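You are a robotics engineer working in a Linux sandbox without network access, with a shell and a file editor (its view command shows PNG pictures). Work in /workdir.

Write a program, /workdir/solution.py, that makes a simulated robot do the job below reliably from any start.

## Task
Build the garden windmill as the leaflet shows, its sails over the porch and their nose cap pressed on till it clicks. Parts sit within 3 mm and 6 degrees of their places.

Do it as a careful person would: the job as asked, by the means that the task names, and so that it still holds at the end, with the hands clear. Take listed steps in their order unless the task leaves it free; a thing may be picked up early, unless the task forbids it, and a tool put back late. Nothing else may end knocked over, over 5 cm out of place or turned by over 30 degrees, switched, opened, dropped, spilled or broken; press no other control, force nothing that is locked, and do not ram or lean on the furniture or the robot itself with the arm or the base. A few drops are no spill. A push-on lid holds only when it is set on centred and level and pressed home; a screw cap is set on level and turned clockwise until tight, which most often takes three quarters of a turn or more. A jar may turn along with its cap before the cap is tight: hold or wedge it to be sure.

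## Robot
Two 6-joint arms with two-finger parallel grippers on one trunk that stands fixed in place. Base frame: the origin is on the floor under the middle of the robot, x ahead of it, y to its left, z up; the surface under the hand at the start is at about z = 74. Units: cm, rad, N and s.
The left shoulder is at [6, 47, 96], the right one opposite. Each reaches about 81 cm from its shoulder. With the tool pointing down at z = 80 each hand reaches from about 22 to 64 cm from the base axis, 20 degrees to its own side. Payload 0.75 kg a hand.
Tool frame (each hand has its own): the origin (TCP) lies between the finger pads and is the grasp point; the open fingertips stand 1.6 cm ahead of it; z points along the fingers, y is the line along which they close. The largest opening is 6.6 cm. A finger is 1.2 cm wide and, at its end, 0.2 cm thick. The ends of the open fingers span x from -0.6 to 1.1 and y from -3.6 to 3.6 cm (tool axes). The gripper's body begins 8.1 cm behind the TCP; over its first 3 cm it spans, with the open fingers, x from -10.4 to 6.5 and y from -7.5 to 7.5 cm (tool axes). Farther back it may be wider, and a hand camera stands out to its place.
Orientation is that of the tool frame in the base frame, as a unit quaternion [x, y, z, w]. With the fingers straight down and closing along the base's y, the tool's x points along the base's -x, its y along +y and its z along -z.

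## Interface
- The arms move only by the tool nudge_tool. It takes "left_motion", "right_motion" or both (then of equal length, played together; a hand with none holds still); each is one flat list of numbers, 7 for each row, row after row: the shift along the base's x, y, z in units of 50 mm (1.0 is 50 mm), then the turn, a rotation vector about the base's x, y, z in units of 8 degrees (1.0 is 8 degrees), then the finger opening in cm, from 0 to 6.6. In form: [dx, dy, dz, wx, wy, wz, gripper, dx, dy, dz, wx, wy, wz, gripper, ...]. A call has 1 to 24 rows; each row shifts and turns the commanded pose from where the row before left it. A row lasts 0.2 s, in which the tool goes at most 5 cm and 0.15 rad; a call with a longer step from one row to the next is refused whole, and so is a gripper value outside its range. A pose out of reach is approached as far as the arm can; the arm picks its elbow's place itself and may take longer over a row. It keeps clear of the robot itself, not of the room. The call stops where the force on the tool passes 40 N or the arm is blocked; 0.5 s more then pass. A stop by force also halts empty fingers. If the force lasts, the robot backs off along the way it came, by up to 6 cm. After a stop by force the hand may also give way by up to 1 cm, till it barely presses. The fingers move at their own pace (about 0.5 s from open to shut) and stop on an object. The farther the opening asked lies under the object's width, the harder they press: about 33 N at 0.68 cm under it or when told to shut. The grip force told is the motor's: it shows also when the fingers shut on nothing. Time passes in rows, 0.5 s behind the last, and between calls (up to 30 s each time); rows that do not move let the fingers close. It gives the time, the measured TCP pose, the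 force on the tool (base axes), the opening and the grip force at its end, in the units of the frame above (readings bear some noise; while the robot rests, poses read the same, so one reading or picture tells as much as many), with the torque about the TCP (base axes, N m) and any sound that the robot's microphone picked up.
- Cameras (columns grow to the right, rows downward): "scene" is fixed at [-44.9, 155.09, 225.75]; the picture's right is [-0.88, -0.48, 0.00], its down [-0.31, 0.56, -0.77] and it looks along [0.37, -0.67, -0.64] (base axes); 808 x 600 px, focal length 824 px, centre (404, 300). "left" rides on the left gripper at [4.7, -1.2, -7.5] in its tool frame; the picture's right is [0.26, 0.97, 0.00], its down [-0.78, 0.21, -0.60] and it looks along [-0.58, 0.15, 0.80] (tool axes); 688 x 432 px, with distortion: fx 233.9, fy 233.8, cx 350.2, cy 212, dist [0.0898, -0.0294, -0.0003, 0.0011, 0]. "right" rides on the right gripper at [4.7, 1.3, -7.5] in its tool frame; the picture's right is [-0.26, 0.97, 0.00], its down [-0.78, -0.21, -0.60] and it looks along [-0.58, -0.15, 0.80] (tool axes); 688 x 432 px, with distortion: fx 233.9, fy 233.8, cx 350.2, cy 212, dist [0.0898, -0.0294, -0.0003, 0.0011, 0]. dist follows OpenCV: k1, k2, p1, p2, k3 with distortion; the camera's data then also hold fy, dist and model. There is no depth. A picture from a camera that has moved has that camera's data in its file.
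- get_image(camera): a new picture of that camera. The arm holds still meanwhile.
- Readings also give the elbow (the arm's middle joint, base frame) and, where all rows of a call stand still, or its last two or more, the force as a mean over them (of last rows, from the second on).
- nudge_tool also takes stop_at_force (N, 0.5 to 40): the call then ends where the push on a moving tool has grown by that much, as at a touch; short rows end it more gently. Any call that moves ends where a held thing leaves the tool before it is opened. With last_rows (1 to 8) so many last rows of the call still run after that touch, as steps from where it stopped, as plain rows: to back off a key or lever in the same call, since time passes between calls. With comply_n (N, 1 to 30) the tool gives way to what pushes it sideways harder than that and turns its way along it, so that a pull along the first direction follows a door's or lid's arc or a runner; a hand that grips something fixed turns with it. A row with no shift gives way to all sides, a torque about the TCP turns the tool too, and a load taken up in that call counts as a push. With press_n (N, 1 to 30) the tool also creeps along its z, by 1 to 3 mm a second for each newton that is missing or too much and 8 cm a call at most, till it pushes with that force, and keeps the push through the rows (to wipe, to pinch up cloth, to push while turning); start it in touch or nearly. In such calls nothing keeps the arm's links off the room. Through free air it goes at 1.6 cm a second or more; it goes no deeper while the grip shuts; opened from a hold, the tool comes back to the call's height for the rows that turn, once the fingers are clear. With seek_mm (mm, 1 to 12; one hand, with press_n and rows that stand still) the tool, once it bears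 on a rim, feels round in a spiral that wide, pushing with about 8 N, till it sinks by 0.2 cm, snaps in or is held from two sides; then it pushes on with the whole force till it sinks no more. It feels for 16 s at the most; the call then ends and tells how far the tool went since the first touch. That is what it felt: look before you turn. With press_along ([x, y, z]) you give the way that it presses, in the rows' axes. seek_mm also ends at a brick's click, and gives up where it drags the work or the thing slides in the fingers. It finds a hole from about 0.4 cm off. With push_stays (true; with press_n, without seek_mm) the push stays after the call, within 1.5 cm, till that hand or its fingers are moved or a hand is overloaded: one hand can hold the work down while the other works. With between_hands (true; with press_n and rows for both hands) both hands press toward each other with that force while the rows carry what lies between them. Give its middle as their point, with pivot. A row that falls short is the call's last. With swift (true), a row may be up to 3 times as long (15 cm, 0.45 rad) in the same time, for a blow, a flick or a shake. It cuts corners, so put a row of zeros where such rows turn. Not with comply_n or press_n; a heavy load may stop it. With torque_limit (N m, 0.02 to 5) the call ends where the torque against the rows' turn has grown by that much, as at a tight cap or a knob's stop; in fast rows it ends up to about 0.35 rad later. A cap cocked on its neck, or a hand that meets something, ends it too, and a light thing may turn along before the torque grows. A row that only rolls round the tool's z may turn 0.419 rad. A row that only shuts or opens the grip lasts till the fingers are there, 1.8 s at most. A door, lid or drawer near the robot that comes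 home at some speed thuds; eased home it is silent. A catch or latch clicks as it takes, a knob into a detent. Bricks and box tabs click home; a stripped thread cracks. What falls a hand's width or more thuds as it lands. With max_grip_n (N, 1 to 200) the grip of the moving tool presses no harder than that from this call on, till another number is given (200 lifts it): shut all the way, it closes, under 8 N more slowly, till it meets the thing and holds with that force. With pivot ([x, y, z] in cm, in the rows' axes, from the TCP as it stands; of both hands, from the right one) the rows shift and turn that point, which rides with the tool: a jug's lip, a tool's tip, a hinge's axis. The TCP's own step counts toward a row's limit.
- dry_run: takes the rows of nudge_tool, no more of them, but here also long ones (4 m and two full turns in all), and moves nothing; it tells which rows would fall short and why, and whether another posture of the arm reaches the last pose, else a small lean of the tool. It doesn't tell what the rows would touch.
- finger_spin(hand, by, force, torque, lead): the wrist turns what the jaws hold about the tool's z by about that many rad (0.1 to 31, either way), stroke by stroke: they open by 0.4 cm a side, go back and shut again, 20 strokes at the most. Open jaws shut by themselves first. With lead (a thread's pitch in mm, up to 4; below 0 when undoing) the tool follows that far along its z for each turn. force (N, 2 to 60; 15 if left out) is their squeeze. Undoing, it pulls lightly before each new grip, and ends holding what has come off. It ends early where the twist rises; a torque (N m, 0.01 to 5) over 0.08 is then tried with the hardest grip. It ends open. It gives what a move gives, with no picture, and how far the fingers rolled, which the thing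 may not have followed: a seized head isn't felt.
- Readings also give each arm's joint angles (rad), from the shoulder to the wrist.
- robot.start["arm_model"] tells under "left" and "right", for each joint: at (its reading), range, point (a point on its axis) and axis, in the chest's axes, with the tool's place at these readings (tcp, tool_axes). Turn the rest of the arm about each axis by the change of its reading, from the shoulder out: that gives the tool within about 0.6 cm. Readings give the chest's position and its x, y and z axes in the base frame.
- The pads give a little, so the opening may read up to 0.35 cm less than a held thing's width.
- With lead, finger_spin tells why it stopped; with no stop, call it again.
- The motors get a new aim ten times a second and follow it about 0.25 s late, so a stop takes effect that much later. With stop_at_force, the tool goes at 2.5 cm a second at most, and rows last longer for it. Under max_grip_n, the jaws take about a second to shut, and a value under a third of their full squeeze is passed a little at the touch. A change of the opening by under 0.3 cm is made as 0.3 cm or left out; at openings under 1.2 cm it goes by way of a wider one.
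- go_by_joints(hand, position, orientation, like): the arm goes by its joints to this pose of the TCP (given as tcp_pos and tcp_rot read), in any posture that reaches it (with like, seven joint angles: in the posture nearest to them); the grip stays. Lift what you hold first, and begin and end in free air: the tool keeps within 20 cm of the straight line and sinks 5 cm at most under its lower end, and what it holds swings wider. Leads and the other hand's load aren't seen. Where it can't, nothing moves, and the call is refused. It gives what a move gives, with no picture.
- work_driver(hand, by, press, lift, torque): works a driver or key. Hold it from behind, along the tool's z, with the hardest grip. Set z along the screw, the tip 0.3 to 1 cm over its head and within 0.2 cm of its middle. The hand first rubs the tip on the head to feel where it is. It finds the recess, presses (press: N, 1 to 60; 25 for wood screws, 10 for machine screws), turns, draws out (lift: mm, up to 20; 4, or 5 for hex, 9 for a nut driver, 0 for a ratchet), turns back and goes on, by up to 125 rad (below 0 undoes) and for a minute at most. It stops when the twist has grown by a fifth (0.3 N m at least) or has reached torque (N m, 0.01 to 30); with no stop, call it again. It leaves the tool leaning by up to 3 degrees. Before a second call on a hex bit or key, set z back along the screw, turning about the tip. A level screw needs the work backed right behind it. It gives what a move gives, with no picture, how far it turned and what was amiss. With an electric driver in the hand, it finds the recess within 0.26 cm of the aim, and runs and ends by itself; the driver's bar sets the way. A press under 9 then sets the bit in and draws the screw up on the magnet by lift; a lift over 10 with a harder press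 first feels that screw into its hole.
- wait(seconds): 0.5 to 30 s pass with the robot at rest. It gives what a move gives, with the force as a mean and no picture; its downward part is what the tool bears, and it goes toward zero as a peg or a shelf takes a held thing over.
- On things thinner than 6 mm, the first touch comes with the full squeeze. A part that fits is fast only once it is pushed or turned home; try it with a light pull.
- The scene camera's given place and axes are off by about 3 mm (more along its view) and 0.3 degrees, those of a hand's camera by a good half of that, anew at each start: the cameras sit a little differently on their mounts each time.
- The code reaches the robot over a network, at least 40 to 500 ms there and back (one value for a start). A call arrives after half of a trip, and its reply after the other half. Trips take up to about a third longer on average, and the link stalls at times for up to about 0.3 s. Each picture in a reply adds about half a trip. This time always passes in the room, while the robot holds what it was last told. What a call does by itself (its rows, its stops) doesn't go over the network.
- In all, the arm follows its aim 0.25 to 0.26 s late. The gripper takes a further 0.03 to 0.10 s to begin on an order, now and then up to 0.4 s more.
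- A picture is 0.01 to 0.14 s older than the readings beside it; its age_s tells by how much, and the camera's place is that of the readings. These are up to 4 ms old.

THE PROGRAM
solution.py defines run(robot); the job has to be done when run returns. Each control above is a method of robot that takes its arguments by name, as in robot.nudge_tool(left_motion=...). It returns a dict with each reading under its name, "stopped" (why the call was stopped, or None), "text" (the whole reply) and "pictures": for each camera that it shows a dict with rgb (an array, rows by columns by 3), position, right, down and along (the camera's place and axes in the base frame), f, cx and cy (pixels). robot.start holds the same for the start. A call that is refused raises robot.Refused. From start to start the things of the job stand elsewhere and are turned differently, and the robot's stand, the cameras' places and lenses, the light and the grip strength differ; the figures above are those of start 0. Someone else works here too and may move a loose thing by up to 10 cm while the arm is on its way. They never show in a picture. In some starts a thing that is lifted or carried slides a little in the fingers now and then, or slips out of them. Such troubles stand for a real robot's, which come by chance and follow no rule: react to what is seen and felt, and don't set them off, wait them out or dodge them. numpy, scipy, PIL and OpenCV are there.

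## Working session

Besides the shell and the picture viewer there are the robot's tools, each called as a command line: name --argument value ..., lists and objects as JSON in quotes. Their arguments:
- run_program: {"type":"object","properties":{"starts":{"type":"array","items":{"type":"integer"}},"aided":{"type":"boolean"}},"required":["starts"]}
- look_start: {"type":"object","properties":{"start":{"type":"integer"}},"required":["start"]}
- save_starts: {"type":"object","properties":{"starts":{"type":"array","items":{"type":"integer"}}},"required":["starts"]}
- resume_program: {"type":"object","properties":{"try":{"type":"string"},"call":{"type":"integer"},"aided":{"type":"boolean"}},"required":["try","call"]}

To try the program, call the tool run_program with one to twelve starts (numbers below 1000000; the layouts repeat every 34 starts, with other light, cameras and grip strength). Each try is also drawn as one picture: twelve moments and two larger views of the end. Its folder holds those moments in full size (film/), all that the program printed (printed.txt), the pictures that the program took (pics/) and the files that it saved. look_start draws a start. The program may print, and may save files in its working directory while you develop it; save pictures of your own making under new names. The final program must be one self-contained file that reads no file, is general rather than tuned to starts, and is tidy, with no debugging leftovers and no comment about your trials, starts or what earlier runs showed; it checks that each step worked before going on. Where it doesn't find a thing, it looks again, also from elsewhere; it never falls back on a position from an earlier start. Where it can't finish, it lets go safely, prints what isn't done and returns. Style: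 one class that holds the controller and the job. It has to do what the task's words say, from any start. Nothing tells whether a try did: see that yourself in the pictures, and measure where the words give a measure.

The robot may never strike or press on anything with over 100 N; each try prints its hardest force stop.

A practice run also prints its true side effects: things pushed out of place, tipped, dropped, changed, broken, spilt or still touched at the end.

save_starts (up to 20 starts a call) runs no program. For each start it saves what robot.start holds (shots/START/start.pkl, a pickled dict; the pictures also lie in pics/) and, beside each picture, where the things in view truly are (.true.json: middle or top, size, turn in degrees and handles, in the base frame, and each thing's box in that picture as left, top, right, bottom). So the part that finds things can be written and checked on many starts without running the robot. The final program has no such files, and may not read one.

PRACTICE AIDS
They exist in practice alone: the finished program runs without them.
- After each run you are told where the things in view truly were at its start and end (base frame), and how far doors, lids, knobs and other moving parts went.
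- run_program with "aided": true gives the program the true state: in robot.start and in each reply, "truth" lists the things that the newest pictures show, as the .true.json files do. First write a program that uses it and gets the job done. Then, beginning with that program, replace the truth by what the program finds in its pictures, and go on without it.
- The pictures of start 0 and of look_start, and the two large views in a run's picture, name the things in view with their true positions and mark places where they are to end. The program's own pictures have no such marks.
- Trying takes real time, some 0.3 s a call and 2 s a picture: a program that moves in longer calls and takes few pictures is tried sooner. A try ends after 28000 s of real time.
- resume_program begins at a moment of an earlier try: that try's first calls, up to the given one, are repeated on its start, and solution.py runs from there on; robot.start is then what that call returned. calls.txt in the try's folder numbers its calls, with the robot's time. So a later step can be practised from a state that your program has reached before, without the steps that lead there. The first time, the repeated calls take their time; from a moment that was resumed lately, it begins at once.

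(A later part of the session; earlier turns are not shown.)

```bash
cd /workdir && wc -l src/* && cat src/f_motion.py
```

```text
   117 src/a_geom.py
   226 src/b_models.py
   154 src/c_arm.py
   396 src/d_vision.py
   457 src/e_belief.py
   107 src/f_motion.py
   282 src/g_plan.py
   554 src/h_job.py
  2293 total
    # ------------------------------------------------------------ moving

    def note(self, reply):
        """Takes in the readings of a reply; the TCP's place refines the rounded joint angles."""
        for hand, arm in self.arms.items():
            joints = np.delete(reply[f"{hand}_joint angles"], 2) * JOINT_SIGNS[hand]
            tcp = place_of(joint_frames(joints)[-1])
            rest = reply[f"{hand}_tcp_pos"] - place_of(SHOULDERS[hand]) - tcp
            self.set_joints(hand, joints + np.linalg.pinv(joint_motion(joints, move(*tcp))[:3]) @ rest)
            arm.width = reply[f"{hand}_grip_width"]
        self.snapped |= self.mounted("red") and any(sound in reply["text"] for sound in ("snap", "click"))
        return reply

    def aims(self, hand, joints, ways):
        arm = self.arms[hand]
        return aims_for(joints, ways, arm.push + (0, 0, self.parts[arm.load].model.weight if arm.load else 0, 0, 0, 0))

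    def check_move(self, hands, reply):
        """Raises if a move was cut short, or if something holds a hand back that isn't meant to push."""
        if reply["stopped"] or any("out of reach" in key for key in reply):
            for arm in self.arms.values():
                arm.aim, arm.in_step = arm.joints, False
            raise RuntimeError(f"the move was cut short ({reply['stopped'] or 'out of reach'})")
        for hand in hands:
            arm = self.arms[hand]
            due = np.clip(arm.joints, *(arm.joints + arm.aim - self.aims(hand, arm.joints, way) for way in (1, -1)))
            if length(place_of(self.tool(hand, due) - self.tool(hand))) > 1.5 and not arm.push.any():
                arm.in_step = False
                raise RuntimeError(f"the {hand} hand has met something")
        return reply

    def drive(self, **aims):
        """Sends the aims of one arm's joints, or of both arms', as rows."""
        tracks = {hand: np.vstack([self.arms[hand].aim, rows]) for hand, rows in aims.items()}
        cuts = np.ceil(np.max([strides(track, 4.5, 0.14) for track in tracks.values()], axis=0) + 1e-9)
        times = np.cumsum(np.r_[0, np.repeat(1 / cuts, cuts.astype(int))])
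        for first in range(0, len(times) - 1, 24):
            orders = {}
            for hand, track in tracks.items():
                track = resample(track, np.arange(len(track)), times[first:first + 25])
                shifts, turns = tool_steps(track)
                self.arms[hand].aim = track[-1]
                rows = np.c_[shifts / 5, turns / (8 * DEG), np.full(len(shifts), self.arms[hand].opening)]
                orders[f"{hand}_motion"] = rows.ravel().tolist()
            reply = self.check_move(aims, self.note(self.robot.nudge_tool(**orders)))
        return reply

    def set_aim(self, hand, aim):
        """Sets the aims of the joints exactly, or by rows where the robot declines that."""
        pose, arm = SHOULDERS[hand] @ joint_frames(aim)[-1], self.arms[hand]
        try:
            reply = self.note(self.robot.go_by_joints(
                hand=hand, position=place_of(pose).tolist(), orientation=Rotation.from_matrix(pose[:3, :3]).as_quat().tolist(),
                like=np.insert(aim * JOINT_SIGNS[hand], 2, 0).tolist()))
        except self.robot.Refused as why:
            self.trace("refused", why)
            return self.drive(**{hand: [aim]})
        arm.aim, arm.in_step = aim, True
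        return self.check_move([hand], reply)

    def set_jaws(self, hand, opening):
        arm = self.arms[hand]
        if opening != arm.opening or opening > arm.width + 0.5:
            arm.opening = opening
            self.drive(**{hand: [arm.aim]})

    def posture(self, hand, tool):
        joints = self.joints_for(hand, tool)
        if np.min(joint_room(joints)) < -0.1:
            raise RuntimeError("a pose is out of reach")
        return joints

    def follow(self, hand, postures, pace):
        """Goes through these postures at so many cm a row, starting and ending gently."""
        arm = self.arms[hand]
        if not arm.in_step:
            self.set_aim(hand, self.aims(hand, arm.joints, 0))
        track = np.vstack([arm.joints, postures])
        marks = np.cumsum(np.r_[0, strides(track, pace, 0.13) + 1e-9])
        speeds = np.ones(int(marks[-1]) + 2)
        speeds[[0, -1]] = 0.5
        track = resample(track, marks, np.cumsum(np.r_[0, speeds]) * marks[-1] / speeds.sum())
        ways = np.clip(np.diff(track, axis=0) / 0.0005, -1, 1)
        arm.parked = False
        return self.drive(**{hand: self.aims(hand, track, np.vstack([0.8 * ways[0], ways]))})

    def glide(self, hand, tool, pace=1.0):
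        """Takes the tool straight to this pose."""
        start = self.tool(hand) @ PAD
        way = start @ twist(np.linspace(0, untwist(inv(start) @ tool @ PAD), 13)[1:]) @ inv(PAD)
        return self.follow(hand, self.posture(hand, way), pace)

    def edge_to(self, hand, joints, straight=False):
        """A short, exact move. To go straight after a turn of direction, it first takes up the friction."""
        start = self.arms[hand].joints
        ways = np.clip((joints - start) / 0.001, -1, 1)
        if straight:
            self.set_aim(hand, self.aims(hand, start, 0.7 * ways))
        return self.set_aim(hand, self.aims(hand, joints, ways))

    def poise(self, hand, tool, back):
        """Brings the tool exactly to a pose in free air, every joint coming from the side that `back` lies on."""
        goal = self.posture(hand, tool)
        away = self.posture(hand, shifted(tool, back)) - goal
        self.edge_to(hand, goal + np.copysign(np.maximum(np.abs(away), RUN_UP), away))
        self.edge_to(hand, goal)
```

```bash
cd /workdir && sed -n 1,420p src/h_job.py
```

```text
    # ------------------------------------------------------------ finding parts

    def survey(self):
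        """Pictures of the whole table from both hands; after the first time, from other places."""
        views = []
        for x, y, heading, pitch in OUTLOOKS + self.random.uniform((-5, 0, -25, -8), (0, 4, 25, 0)) * bool(self.parts or self.failures):
            for hand, side in zip(HANDS, (1, -1)):
                tools = upright(x, side * y, np.array([106, 115]), side * heading * DEG) @ spin(Y, np.pi - pitch * DEG)
                postures = solve_joints(inv(SHOULDERS[hand]) @ tools)
                usable = (joint_room(postures) > 0) & (self.clearance(hand, postures, hand_balls(WIDEST), self.obstacles()) > 2)
                if usable.any():
                    self.travel(hand, postures[usable.argmax()])
                    views.append(self.snap(hand))
        return views

    def take_stock(self):
        views = self.survey()
        self.anchor_cameras(views)
        for name in SEARCH_ORDER:
            found = self.discover(views, name, self.on_table)
            if name != "leaflet" and (not found or found.merit < SURE):
                self.unsure.append(name)
        self.learn_from(views, [name for name in self.parts if name != "leaflet"])
        for name in self.parts.keys() & LOOKALIKES:
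            self.face_right_way(views, name)
        self.unsure = [name for name in self.unsure if name not in self.parts or not self.search_near(name)]

    def search_near(self, name):
        """Looks for a part afresh round the place where it should be."""
        last = np.r_[place_of(self.pose_of(name))[:2], TABLE]
        return self.discover(list(self.look_around(last)), name, lambda points: self.on_table(points) & (length(points - last) < 25))

    def nearer_hand(self, point):
        """The hand nearer to a point, after the other one has made room."""
        hand = HANDS[int(point[Y] < 0)]
        self.park(OTHER[hand])
        return hand

    def look_around(self, point, axis=UP, distance=28):
        """Pictures of a place, taken as nearly as may be along an axis, each with the camera turned another way."""
        hand = self.nearer_hand(point)
        postures = self.viewpoints(hand, point, distance)
        cameras = self.camera(hand, postures)
        sights = unit(place_of(cameras) - point)
        merits = np.abs(sights @ axis) * (sights[:, Z] > 0.4)
        for _ in range(min(3, len(postures))):
            best = merits.argmax()
            self.travel(hand, postures[best])
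            yield self.snap(hand)
            merits = np.minimum(merits, 0.6 * length(cameras[:, :3, X] - cameras[best, :3, X]))

    def make_out_front(self, name):
        """Looks at the ends of a nearly symmetric part till it is clear which way it faces."""
        pose, views = self.pose_of(name), []
        for view in self.look_around(apply(pose, [MODELS[name].middle])[0], pose[:3, Y], 15 + MODELS[name].radius):
            views.append(view)
            self.observe(view, name, upset=self.upset_of(name)[name])
            self.face_right_way(views, name)
            if not self.reversible[name]:
                return
        self.reversible[name] = False

    def review(self, name):
        """Looks at a part from several sides; gives whether it is still there, and notes if it has risen from its seat."""
        point, eyes, score = apply(self.pose_of(name), [MODELS[name].middle])[0], [], 0
        hand, loose = self.nearer_hand(point), name in FITTINGS + ["deck"] and self.mounted(name)
        while len(eyes) < 3 and abs(score) < 2 and (posture := self.vantage(hand, point, [name], eyes)) is not None:
            self.travel(hand, posture)
            view = self.look(hand, **self.upset_of(name), **({name: (JOLT, np.eye(4))} if loose else {}))
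            eyes.append(place_of(view.pose))
            score += 1 if name in view.found else -1
        self.trace("review", name, score)
        if loose and score > 0 and not self.sits(name, SEATS[name]):
            self.parts[name].seat = None
        self.reviewed = name if score > 0 else None
        return score > 0

    def find(self, name):
        """Looks for a part where it should be, then round that place, then all over the table."""
        if name in self.parts:
            if self.review(name):
                return
            base = self.chain(name)[-1]
            name = base if base != name and not self.review(base) else name
            self.unsure += [other for other in self.pile(name)[1:] if not self.parts[other].seat]
            if self.search_near(name):
                return
        if not self.discover(self.survey(), name, self.on_table):
            raise RuntimeError(f"the {name} is nowhere to be seen")

    # ------------------------------------------------------------ handling parts

    def holds(self, hand):
        return self.arms[hand].load and self.arms[hand].width > 0.2

    def check_load(self, hand, **upsets):
        """Sees how the part lies in the fingers now, also through the other hand's camera if that stands by.

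        Gives the parts that were seen well. A hand's own camera sees a flat part edge on, which tells little.
        """
        arm, seen = self.arms[hand], set()
        if not self.holds(hand):
            raise RuntimeError(f"the {arm.load} has left the hand")
        self.loosen(arm.load, (0.01, 0.003, 0.01, 0.003 / arm.grip.width, 0.005, 0.001), inv(self.hold(hand)) @ PAD)
        for eye in (OTHER[hand], hand):
            if eye == hand and arm.grip.width < 0.6:
                seen |= set(self.look(eye, **upsets).found) - {arm.load}
            elif not self.arms[eye].parked:
                seen |= set(self.look(eye, **upsets, **{arm.load: (SLIP, inv(self.hold(hand)) @ PAD)}).found)
        return seen

    def base_tips(self, hand, seat):
        """Looks at the held part and its seat; gives whether the base has tipped, or may have."""
        hinged = {} if seat.hinge is None else {seat.on: (TIP, seat.hinge)}
        seen = self.check_load(hand, **hinged)
        return any(base not in seen or length(self.off_seat(base, SEATS[base])[3:5]) > 0.04 for base in hinged)

    def reach_for(self, name, hand, grip):
        """Brings the open jaws round a part, looking at it on the way."""
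        arm, upsets, miss = self.arms[hand], self.upset_of(name), np.zeros(3)
        self.travel(hand, self.posture(hand, drawn_back(self.pose_of(name) @ grip.pose, UP, STAND_OFF)))
        for base, (spread, axes) in upsets.items():
            self.loosen(base, np.multiply(spread, 0.1), axes)
        if not {self.reviewed, *self.look(hand, **upsets).found} & set(self.chain(name)):
            raise RuntimeError(f"the {name} is not where it was")
        arm.grip, self.reviewed = grip, None
        self.set_jaws(hand, grip.opening)
        self.glide(hand, drawn_back(self.pose_of(name) @ grip.pose, UP, 1.0))
        for allowed in (0.3, 0.5):
            self.edge_to(hand, self.posture(hand, shifted(self.pose_of(name) @ grip.pose, np.clip(0.6 * miss, -0.4, 0.4))))
            self.look(hand)
            self.trace("at grip", untwist(inv(self.pose_of(name) @ grip.pose @ PAD) @ self.tool(hand) @ PAD))
            miss = place_of((self.pose_of(name) @ grip.pose - self.tool(hand)) @ PAD)
            if length(miss) < allowed:
                return
        raise RuntimeError(f"the jaws did not get round the {name}")

    def relax(self, hand):
        """Takes the strain off an arm where it stands."""
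        self.arms[hand].push[:] = 0
        self.set_aim(hand, self.aims(hand, self.arms[hand].joints, 0))

    def shut(self, name, hand):
        """Shuts the jaws and checks by their opening that they have met the part."""
        arm = self.arms[hand]
        self.set_jaws(hand, 0)
        if not -0.35 < arm.width - arm.grip.width < 0.2 + 3 * abs(arm.grip.skew):
            raise RuntimeError(f"the jaws missed the {name}")

    def take(self, name, hand, grip):
        """Grips a part, which the jaws centre and square up between them."""
        arm, part = self.arms[hand], self.parts[name]
        self.reach_for(name, hand, grip)
        arm.origin = spot_at(part.pose)
        if part.seat:
            arm.origin = changed(part.seat, pose=inv(self.pose_of(part.on)) @ part.pose)
        self.shut(name, hand)
        base = part.on
        self.pass_to(name, hand)
        if base in FIXTURES + SAILS:
            self.loosen(base, (0.1, 0.1, 0.005, 0.001, 0.001, 0.015))
        if grip.skew:
            part.pose = part.pose @ spin(Z, grip.skew - np.copysign(cocking(grip, arm.width), grip.skew))
            self.loosen(name, JOLT)
            return self.check_load(hand)
        pad = grip.pose @ PAD
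        self.loosen(name, (0.03, 0.2, 0.03, 0.05, 0.01, 0.05), pad)
        motion = np.zeros((6, len(self.doubt)))
        motion[:, self.slots[name]] = adjoint(inv(pad))
        motion[:, self.slots[hand, "mount"]] = adjoint(inv(part.pose @ pad))
        self.pin(motion, untwist(inv(PAD) @ self.hold(hand) @ pad), (9, 0.04, 9, 0.005 + 0.03 / grip.width, 9, 0.008))

    def over_seat(self, hand, seat, offset):
        """The tool's pose that holds its part so far off a seat, in the axes of its entry."""
        return shifted(self.seat_pose(seat), self.entry(seat)[:3, :3] @ offset) @ inv(self.hold(hand))

    def watch(self, hand, seat):
        """Brings the other hand's camera to a new place from which it sees the held part meet its seat."""
        name, eye = self.arms[hand].load, OTHER[hand]
        posture = self.vantage(eye, place_of(self.entry(seat)), [name, seat.on or name],
                               [] if self.arms[eye].parked else [place_of(self.camera(eye))],
                               place_of(self.seat_pose(seat) - self.pose_of(name)))
        if posture is not None:
            self.travel(eye, posture)
            seen = self.check_load(hand)
            if seat.on and not seen & set(self.pile(self.chain(seat.on)[-1])):
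                self.unsure.append(seat.on)
                raise RuntimeError(f"the {seat.on} is not where it was")

    def hover(self, hand, seat, spot, trim):
        """Holds the part still at a spot off the seat, and learns by how much the aim has to be trimmed for that.

        Gives whether the base has stayed at rest.
        """
        name = self.arms[hand].load
        for _ in range(4):
            if spot[Z] > seat.rim:
                self.poise(hand, self.over_seat(hand, seat, spot + trim), 0.5 * self.entry(seat)[:3, Z])
            else:
                self.edge_to(hand, self.posture(hand, self.over_seat(hand, seat, spot + trim)))
            trim -= 0.5 * np.clip(self.off_seat(name, seat)[:3] - spot, -0.3, 0.3) * (spot[Z] > seat.rim)
            if self.base_tips(hand, seat):
                self.trace("tips", self.off_seat(name, seat))
                return False
            off = self.off_seat(name, seat)
            self.trace("hover", spot, off, trim)
            if (np.abs(off - np.r_[spot, 0, 0, 0]) < np.add(seat.play, (0.03, 0.03, 0.13, 0.02, 0.02, 0.01))).all():
                break
        return True

    def lower(self, hand, seat, spot, trim):
        """Feels toward the seat in short steps, which press only lightly, till the part stops or its base gives way."""
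        name, start, stalls, gives = self.arms[hand].load, self.entry(seat), 0, False
        off = self.off_seat(name, seat)
        while stalls < 2 and off[Z] > seat.short + 0.04 and not gives:
            aside = spot[:2] + np.clip(off[:2] - spot[:2], -0.25, 0.25) * (off[Z] < min(seat.rim, 1.2) - 0.25)
            depth = max(off[Z] - (0.25 if seat.yields else 0.35), seat.short - 0.1) - 0.15 * stalls
            self.edge_to(hand, self.posture(hand, self.over_seat(hand, seat, np.r_[aside, depth] + trim)))
            if seat.yields and self.off_seat(name, seat)[Z] < seat.rim - 0.1:
                self.allow_lean(seat)
                gives = self.base_tips(hand, seat) or place_of(inv(start) @ self.entry(seat))[Z] < -0.25
            before, off = off, self.off_seat(name, seat)
            stalls = stalls + 1 if before[Z] - off[Z] < 0.1 else 0
            self.trace("lower", off, place_of(inv(start) @ self.entry(seat)))
        if not seat.yields:
            self.check_load(hand)

    def hold_serves(self, hand, seat):
        """Whether the hand can take its part into a seat as it lies in the fingers now."""
        arm = self.arms[hand]
        posture = self.joints_for(hand, self.over_seat(hand, seat, np.zeros(3))[None])
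        return joint_room(posture) > -0.08 and self.clearance(hand, posture, hand_balls(arm.width), self.obstacles([arm.load]), True) > -0.3

    def insert(self, hand, seat):
        """Offers the held part to its seat, each time where the opening most likely is, till it is in."""
        name, trim = self.arms[hand].load, np.zeros(3)
        height = min(self.off_seat(name, seat)[Z] + 0.3, seat.rim + 0.25)
        guesses = self.random.normal(size=(500, 2)) * self.random.choice([0.05, 0.1, 0.16], (500, 1))
        guesses[0] = 0
        weights = np.ones(len(guesses))
        for attempt in range(14):
            if seat.on and attempt in (2, 6, 10):
                if height > seat.rim:
                    self.glide(hand, self.over_seat(hand, seat, np.r_[0.25 * seat.start[:2], seat.rim + 1]))
                self.watch(hand, seat)
            if self.arms[hand].origin and not self.hold_serves(hand, seat):
                raise RuntimeError(f"the {name} has slid too far in the fingers")
            spot = np.r_[guesses[(fits_in(guesses[:, None] - guesses, 0.03) @ weights).argmax() * (attempt > 2)], height]
            clear = self.hover(hand, seat, spot, trim)
            if clear:
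                self.lower(hand, seat, spot, trim)
            off = self.off_seat(name, seat)
            if off[Z] < seat.enough:
                return
            weights *= 1 - 0.8 * fits_in(guesses - off[:2], 0.02)
            height = min(off[Z] + 0.4, seat.rim + (0.25 if clear else 1))
            self.settle()
            self.edge_to(hand, self.posture(hand, self.over_seat(hand, seat, np.r_[off[:2], height] + trim)), True)
        self.unsure.append(seat.on or name)
        raise RuntimeError(f"the {name} does not go in")

    def squeeze(self, hand, give):
        """Pushes the hands toward each other along the shaft, ever harder, till the nose clicks or they have closed in by `give`."""
        other, along = OTHER[hand], -self.entry(SEATS["nose"])[:3, Z]
        homes, trims = {side: self.tool(side) for side in HANDS}, dict.fromkeys(HANDS, 0)
        force, felt, rise = 0.0, 0.0, 2.0
        for turn in range(60):
            gone = {side: place_of(self.tool(side) - homes[side]) for side in HANDS}
            sunk = (gone[hand] - gone[other]) @ along
            self.trace("press", force, sunk, gone[hand] @ self.pose_of("roof")[:3, :3], gone[other] @ self.pose_of("roof")[:3, :3], felt)
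            if self.snapped or turn > 35 or felt > 34 or sunk > give:
                rise = -6.0
            if rise < 0 and force == 0:
                break
            steady = max(length(gone[other]), length(gone[hand] - sunk * along)) < 0.3
            force, aims = max(0.0, force + rise * (steady or rise < 0)), {}
            for side, sign in ((hand, 1), (other, -1)):
                self.arms[side].push[:3] = sign * force * along
                due = self.posture(side, shifted(homes[side], along * sunk * (sign > 0)))
                miss = due - self.arms[side].joints
                trims[side] += 0.5 * (miss - np.clip(miss, -0.002, 0.002))
                aims[side] = [self.aims(side, due, 0) + trims[side]]
            reply = self.drive(**aims)
            felt = max(length(reply[f"{side}_wrist_force"]) for side in HANDS)

    def point_at_nose(self, hand):
        """Leaves the nose on its pin and brings the shut fingertips up to its dome."""
        arm, seat = self.arms[hand], SEATS["nose"]
        grip, out = arm.grip, self.entry(seat)[:3, Z]
        self.let_go(hand, out)
        self.seat("nose", changed(seat, pose=seat.pose @ move(z=0.15), play=(0.05, 0.05, 0.1, 0.04, 0.04, 0.02)))
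        self.allow_lean(seat)
        self.look(hand)
        arm.grip = grip
        self.set_jaws(hand, 0)
        tool = self.tool(hand)
        tips = tool @ PAD @ move(np.clip(-3 * out @ tool[:3, X], -0.45, 0.45), 0, 0.3)
        tool = shifted(tool, place_of(self.pose_of("nose") @ move(z=MODELS["nose"].high[Z]) - tips))
        self.glide(hand, shifted(tool, 0.7 * out))
        self.edge_to(hand, self.posture(hand, tool))
        self.trace("dome", untwist(inv(tool) @ self.tool(hand)), self.off_seat("nose", seat))

    def press_home(self, hand):
        """Presses the nose on till it clicks, while the other hand holds the cap against it.

        If it slides in the jaws before it clicks, the fingertips push it the rest of the way.
        """
        other, plan = OTHER[hand], self.backing(self.pose_of("roof"), self.obstacles())[HANDS.index(hand)]
        if not plan:
            raise RuntimeError("no hand can hold the cap")
        self.reach_for("roof", other, plan.grip)
        self.shut("roof", other)
        self.squeeze(hand, 0.5)
        if not self.snapped:
            self.point_at_nose(hand)
            self.squeeze(hand, 1.0)
        self.let_go(other, UP)

    def let_go(self, hand, out):
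        """Opens the jaws and draws them back, as nearly by this direction as the arm's reach allows."""
        arm = self.arms[hand]
        if arm.load:
            self.pass_to(arm.load, None)
        self.relax(hand)
        self.set_jaws(hand, arm.grip.opening)
        arm.grip, tool = None, self.tool(hand)
        ends = np.array([drawn_back(tool, way, share * STAND_OFF) for share in (1, 0.5) for way in (out, UP)])
        self.glide(hand, ends[np.argmax(joint_room(self.joints_for(hand, ends)) > -0.1)])
        self.open_wide(hand)

    def confirm(self, hand, name, seat):
        """Sees whether a part that has been let go sits in its seat."""
        self.settle()
        self.enter(name, self.seat_pose(seat), np.add(seat.play, (0.07, 0.07, 0.12, 0.02, 0.02, 0.02)), seat.on, seat.lead)
        seen = [other for eye in (hand, OTHER[hand]) if not self.arms[eye].parked
                for other in self.look(eye, **{name: (JOLT, seat.lead)} if eye == hand else {}).found]
        self.trace("left", name, name in seen, self.off_seat(name, seat))
        if seat.hinge is not None and seat.on not in seen:
            self.unsure.insert(0, seat.on)
        if not (name in seen and self.sits(name, seat) or self.review(name) and self.sits(name, seat)):
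            raise RuntimeError(f"the {name} does not sit right")
        self.parts[name].seat = seat if seat.on else None

    def sits(self, name, seat):
        off = self.off_seat(name, seat)
        if seat is SEATS["nose"]:
            return self.snapped
        return not seat.on or length(off[:3] * (0.5, 0.5, 1)) < 0.25 and length(off[3:5 if name == "finial" else 6]) < 5 * DEG

    def deliver(self, hand, seat):
        """Takes the held part into a seat and leaves it there."""
        name = self.arms[hand].load
        if not self.entered(name, seat):
            out = self.entry(SEATS[name])[:3, Z] if self.entered(name, SEATS[name]) else UP
            self.glide(hand, shifted(self.tool(hand), LIFT * out), 0.7)
            self.park(OTHER[hand])
            self.check_load(hand)
            self.trace("held", self.arms[hand].width, untwist(inv(PAD) @ self.hold(hand) @ self.arms[hand].grip.pose @ PAD))
            self.travel(hand, self.posture(hand, self.over_seat(hand, seat, seat.start)), 2.5)
            if not {name, seat.on or name} <= self.check_load(hand) or seat.on == "shaft":
                self.watch(hand, seat)
            self.glide(hand, self.over_seat(hand, seat, np.r_[0.25 * seat.start[:2], seat.rim + 1]))
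        self.insert(hand, seat)
        self.arms[hand].origin = None
        if seat is SEATS["nose"] and not self.snapped:
            self.press_home(hand)
        self.let_go(hand, self.entry(seat)[:3, Z])
        self.confirm(hand, name, seat)

    def carry(self, name, stations):
        """Takes a part on the first leg of a way through these stations; gives whether there is such a way."""
        for skew in np.array([0] if stations[0].seats[0].on else [0, 12, -12, 22, -22, 32, -32]) * DEG:
            plan = self.choose(self.source(name, skew), *stations)
            if plan:
                grip, seat = plan.grip, stations[0].seats[plan.end]
                self.trace("plan", name, "to", seat.on, "skew", skew, plan.hand, plan.cost, grip.width, grip.pose[Z, X])
                if skew:
                    grip = Bag(pose=spin(Z, skew) @ grip.pose, width=grip.width, skew=skew, opening=WIDEST)
                self.park(OTHER[plan.hand])
                if not self.entered(name, seat):
                    self.relabel(name, MODELS[name].likes[plan.start])
                self.unsure.append(name)
                self.take(name, plan.hand, grip)
                self.deliver(plan.hand, seat)
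                self.unsure.remove(name)
                return True
        return False

    def set_aside(self, name, keep_off=()):
        """Takes a part, and first what lies on it, to a place where it is out of the way."""
        for top in self.pile(name)[::-1]:
            if not self.carry(top, [self.free_spots(top, keep_off)]):
                raise RuntimeError(f"no hand can take the {top} away")

    def advance(self, name):
        """Takes a part to its seat or, where no grip allows that, to a place from which one does."""
        for top in self.pile(name)[1:]:
            if not self.parts[top].seat:
                self.set_aside(top)
        goal = self.goal(name, [SEATS[name]])
        for side, plan in enumerate(self.backing(self.pose_of("roof"), self.obstacles()) if name == "nose" else ()):
            goal.table[side] += plan.cost if plan else np.inf
        if not any(self.carry(name, [self.free_spots(name) for _ in range(relays)] + [goal]) for relays in range(3)):
            raise RuntimeError(f"no hand can take the {name} to its place")

    def slide_foot(self, there):
        """Drags the foot by its peg toward a stance, as far as one grip allows. It is too heavy to lift."""
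        way = drag_way(stance_of(self.pose_of("foot")), there)
        station = self.station("foot", standing(way))
        while True:
            counts = np.isfinite(station.table).cumprod(1).sum(1)
            costs = np.where(np.isfinite(station.table), station.table, 0).max(1) - counts
            side, number = divmod(costs.argmin(), costs.shape[1])
            if counts[side, number] < 2:
                raise RuntimeError("no hand can slide the foot")
            if all(self.has_room(station, side, k, number) for k in range(counts[side, number])):
                break
        hand, grip = HANDS[side], station.thing.grips[number]
        self.park(OTHER[hand])
```

```bash
cd /workdir && sed -n 420,560p src/h_job.py; cat dev/debug.py dev/full.py dev/mk.sh
```

```text
        self.park(OTHER[hand])
        self.unsure.append("foot")
        self.reach_for("foot", hand, grip)
        self.shut("foot", hand)
        self.trace("slide", way[0], there, counts[side, number], hand, grip.pose[Z, X])
        for step, tool in zip(np.diff(way, axis=0), station.tools[1:counts[side, number], number]):
            self.arms[hand].push[[0, 1, 5]] = DRAG * unit(step * SCRAPE) * SCRAPE
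            held = inv(self.tool(hand)) @ self.pose_of("foot")
            self.glide(hand, tool, 1.2)
            self.relax(hand)
            self.enter("foot", standing(stance_of(self.tool(hand) @ held)), np.multiply(NUDGE, 0.4))
            if "foot" not in self.look(hand, **self.upset_of("foot")).found:
                raise RuntimeError("the foot has not followed the hand")
            slip = untwist(inv(self.pose_of("foot") @ grip.pose @ PAD) @ self.tool(hand) @ PAD)
            self.trace("slid", step, step[:2] @ tool[:2, :2], stance_of(self.pose_of("foot")), slip, self.arms[hand].width)
            if length(slip * (1, 1, 1, 3, 3, 3)) > 0.65:
                break
        self.let_go(hand, UP)
        self.unsure.remove("foot")

    def true_up(self):
        """Moves the cap back over the foot's middle, from where the pushing has left it in the play of the joints."""
        plan = min(filter(None, self.backing(self.pose_of("roof"), self.obstacles())), key=lambda plan: plan.cost, default=None)
        if not plan:
            return
        hand, eye = plan.hand, OTHER[plan.hand]
        self.park(eye)
        self.reach_for("roof", hand, plan.grip)
        self.shut("roof", hand)
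        posture = self.vantage(eye, place_of(self.pose_of("small")), ["foot", "floor", "red"])
        if posture is not None:
            self.travel(eye, posture)
        for _ in range(4):
            self.settle()
            seen = {name for side in HANDS for name in self.look(side).found}
            foot = self.pose_of("foot")
            cap, hub = (place_of(inv(foot) @ self.pose_of(name)) for name in ("floor", "red"))
            lean = upright(cap[X], cap[Y], 0, np.arctan2(hub[X] - cap[X], cap[Y] - hub[Y]))
            self.trace("lean", cap, hub, yaw_of(inv(foot) @ self.pose_of("floor")) / DEG)
            if max(length(cap[:2]), abs(hub[X])) < 0.1 or not seen & {"floor", *SAILS}:
                break
            self.edge_to(hand, self.posture(hand, foot @ inv(foot @ lean) @ self.tool(hand)), True)
        self.let_go(hand, UP)

    def place_foot(self):
        """Slides the foot to where the hands can reach all seats, after clearing its way."""
        for slack in (1.2, 1.2, 0.6, 0.3):
            site = self.site()
            self.trace("site", stance_of(self.pose_of("foot")), site.legs, site.blockers, site.cost)
            if not site.legs:
                break
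            for name in sorted(site.blockers, key=lambda name: len(self.pile(name))):
                self.set_aside(name, site.way[::3])
            for leg in np.repeat(site.legs, 10, axis=0):
                if length(stance_change(stance_of(self.pose_of("foot")), leg) * SCRAPE) > slack:
                    self.slide_foot(leg)
        self.sited = True

    # ------------------------------------------------------------ the whole job

    def free_hands(self):
        """Puts back what the hands hold and takes them away from whatever they touch."""
        for hand, arm in sorted(self.arms.items(), key=lambda item: bool(item[1].load)):
            if self.holds(hand) and arm.origin:
                origin, arm.origin = arm.origin, None
                self.deliver(hand, origin)
            elif arm.grip:
                self.let_go(hand, -self.tool(hand)[:3, Z])

    def inspect(self):
        """Looks the mill over from both sides, and marks each loose fitting that isn't seen for a closer look."""
        point, seen = place_of(self.pose_of("deck")), set()
        for hand in HANDS:
            self.park(OTHER[hand])
            posture = self.vantage(hand, point, [name for name in FITTINGS if name not in seen])
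            if posture is not None:
                self.travel(hand, posture)
                seen.update(self.look(hand).found)
        self.trace("unseen", set(STEPS) - seen)
        self.unsure += [name for name in FITTINGS if name not in seen]

    def steps_left(self):
        """What is still to be mounted, in the leaflet's order; of the railings, the farthest from the rack come first."""
        left = [name for name in STEPS if not self.mounted(name)]
        if left and left[0] in RAILINGS:
            rack = place_of(self.pose_of("rack"))
            left.sort(key=lambda name: -length(place_of(self.seat_pose(SEATS[name])) - rack) if name in RAILINGS else 0)
        return left

    def build(self):
        """Works through the steps; after trouble it frees the hands, finds the parts again and goes on."""
        step, checks = "survey", []
        while self.failures.count(step) < PATIENCE:
            try:
                self.free_hands()
                if self.table is None:
                    self.take_stock()
                elif self.unsure:
                    self.find(self.unsure[0])
                    self.unsure.pop(0)
                elif any(self.reversible.values()):
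                    self.make_out_front(max(self.reversible, key=self.reversible.get))
                elif not self.sited:
                    step = "foot"
                    self.place_foot()
                elif self.snapped and not self.mounted("nose"):
                    self.seat("nose", SEATS["nose"])
                elif self.steps_left():
                    step, checks = self.steps_left()[0], [self.true_up, self.inspect]
                    self.advance(step)
                elif checks:
                    checks.pop(0)()
                else:
                    break
            except (RuntimeError, self.robot.Refused) as trouble:
                print(f"Trouble with the {step}: {trouble}.")
                self.failures.append(step)
        self.leave()

    def leave(self):
        """Lets go, takes the hands clear and tells how far the job has got."""
        for _ in range(3):
            try:
                self.free_hands()
                for hand in HANDS:
                    self.park(hand)
                break
            except (RuntimeError, self.robot.Refused) as trouble:
                print(f"Trouble in taking the hands clear: {trouble}.")
        left = self.steps_left()
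        print(f"Not done: {', '.join(left)}." if left else "The windmill is built and its nose cap has clicked.")


def run(robot):
    Windmill(robot).build()

# ---- dev harness
import pickle, time, os, traceback
np.set_printoptions(precision=2, suppress=True, linewidth=220)
class Counted:
    def __init__(s, r, n=0): s.r, s.n, s.start, s.Refused, s.last = r, n, r.start, r.Refused, r.start
    truth = (); watch = ()
    def __getattr__(s, k):
        def f(**kw):
            s.n += 1
            out = getattr(s.r, k)(**kw)
            if k != 'get_image': s.last = out
            elif 'truth' in out: s.truth = out['truth']
            for l in out['text'].split('\n'):
                if k != 'get_image' and not l.startswith(('time', 'left_', 'right_', 'chest', 'left joints', 'right joints', 'stops so far')): log('NOTE', l[:160])
            return out
        return f
LOG = open('log.txt', 'w'); R = None
def log(*a):
    print(R.n if R else 0, *[('%.2f' % x if isinstance(x, float) else x) for x in a], file=LOG, flush=True)
Windmill.trace = lambda s, *a: (a[0] != 'cand' or R.n > 40) and log(*a)
_look, _snap = Windmill.look, Windmill.snap
def look(w, hand, *a, **k):
    v = _look(w, hand, *a, **k); v.pose = w.camera(hand)
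    pts = [(n, visible_edges(v, w.scene_of(v, n)).pixels.astype(np.float32), f.quality) for n, f in v.fits.items() if f]
    pickle.dump(dict(pts=pts, pose=v.pose, f=v.f, centre=v.centre, light=v.light, hand=hand, arm=Bag(**{**vars(w.arms[hand]),'view':None}), free=cv2.imencode('.png', v.free)[1],
                     parts={n: w.pose_of(n) for n in w.parts}), open('v%04d.pkl' % R.n, 'wb'))
    log('  look', hand, ' '.join('%s:%d' % (n[:3] + n[8:], f.quality * 100) for n, f in v.fits.items() if f))
    for n in R.watch:
        if n in w.parts and R.truth:
            m = w.parts[n].model; c = apply(w.pose_of(n), [(m.low + m.high) / 2])[0]; t = min(R.truth, key=lambda t: length(t['centre'] - c))
            if length(t['centre'] - c) < 2.5: log('    true', t['name'][-8:], t['centre'], t['yaw'], t['tilt'], t['foot_top_z'], 'err', c - t['centre'])
    return v
def snap(w, hand):
    v = _snap(w, hand); cv2.imwrite('v%04d.jpg' % R.n, v.rgb[..., ::-1], [cv2.IMWRITE_JPEG_QUALITY, 95, cv2.IMWRITE_JPEG_SAMPLING_FACTOR, cv2.IMWRITE_JPEG_SAMPLING_FACTOR_444]); return v
Windmill.look, Windmill.snap = look, snap
_edge = Windmill.edge_to; EDGE = open('edge.txt', 'w')
def edge(w, hand, joints, *a):
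    arm = w.arms[hand]; start, before = arm.joints.copy(), arm.aim.copy(); out = _edge(w, hand, joints, *a)
    print(R.n, hand, (arm.load or 'none').split()[0], traceback.extract_stack()[-2].name, *['%.5f' % x for x in np.r_[start, joints, arm.joints, before, arm.aim, R.last[hand + '_wrist_force'], R.last[hand + '_moment']]], file=EDGE, flush=True); return out
Windmill.edge_to = edge
_drive = Windmill.drive; PUSH = open('push.txt', 'w')
def drive(w, **aims):
    try: return _drive(w, **aims)
    finally:
        for h in aims:
            a = w.arms[h]
            if a.push.any(): print(R.n, h, *['%.4f' % x for x in np.r_[a.joints, np.array(aims[h])[-1], a.push, R.last[h + '_wrist_force'], R.last[h + '_moment']]], file=PUSH, flush=True)
Windmill.drive = drive
def save(w, tag):
    d = {k: v for k, v in vars(w).items() if k != 'robot' and not callable(v)}
    d['parts'] = {n: Bag(**{**vars(p), 'model': None, 'seat': p.seat and next((('SEATS', k) for k in SEATS if SEATS[k] is p.seat), 'HOLDERS')}) for n, p in w.parts.items()}
    pickle.dump((R.n, d), open('state%04d.pkl' % R.n, 'wb')); log('=====', tag, 'cpu', round(time.process_time()))
def begin(robot, resume=None):
    global R
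    R = Counted(robot)
    if not resume or 'arm_model' in robot.start and robot.start.get('time', 1) == 0: return Windmill(R)
    if isinstance(resume, list):
        def miss(f):
            arms = pickle.load(open(f, 'rb'))[1]['arms']
            if 'left_tcp_pos' in robot.start: return sum(length(place_of(SHOULDERS[h] @ joint_frames(arms[h].joints)[-1]) - robot.start[h + '_tcp_pos']) for h in HANDS)
            return sum(length(place_of(SHOULDERS[h] @ joint_frames(arms[h].joints)[-1] @ arms[h].told_mount) - p['position']) for h, p in robot.start['pictures'].items() if h in HANDS)
        resume = min(['/workdir/runs/%s_start%s/state%04d.pkl' % (*r.split('_')[:2], int(r.split('_')[2])) for r in resume], key=miss)
    R.which = int(resume.split('_start')[1].split('/')[0])
    w = Windmill.__new__(Windmill); R.n, d = pickle.load(open(resume, 'rb')); vars(w).update(d); w.robot = R
    w.failures = getattr(w, 'failures', [])
    for a in w.arms.values(): a.push = np.resize(a.push, 6)
    for n, p in w.parts.items():
        if hasattr(p, 'seated'): p.seat = 'SEATS' if p.seated else 'HOLDERS' if p.on in FIXTURES else None; del p.seated
        p.model, p.seat = MODELS[n], p.seat and (SEATS[p.seat[1]] if isinstance(p.seat, tuple) else globals()[p.seat][n])
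    return w

_advance = Windmill.advance
def advance(w, n): save(w, n); return _advance(w, n)
Windmill.advance = advance
_place = Windmill.place_foot
def place(w): save(w, 'site'); return _place(w)
Windmill.place_foot = place
import builtins
def print(*a, **k):
    if 'file' not in k: log('TROUBLE' if 'Trouble' in a[0] else 'NOTE', *a, [f.name for f in traceback.extract_tb(__import__('sys').exc_info()[2])][2:])
    if 'file' in k or 'Trouble' not in a[0]: builtins.print(*a, **k)
def run(robot):
    w = begin(robot)
    try: w.build()
    except Exception as e: log('FAIL', e, traceback.format_exc()[-900:])
    save(w, 'end')
#!/bin/sh
# mk.sh [extra files]: solution.py = src + extras
cd /workdir && cat src/*.py "$@" > solution.py && python -c "import ast;ast.parse(open('/workdir/solution.py').read())"
```

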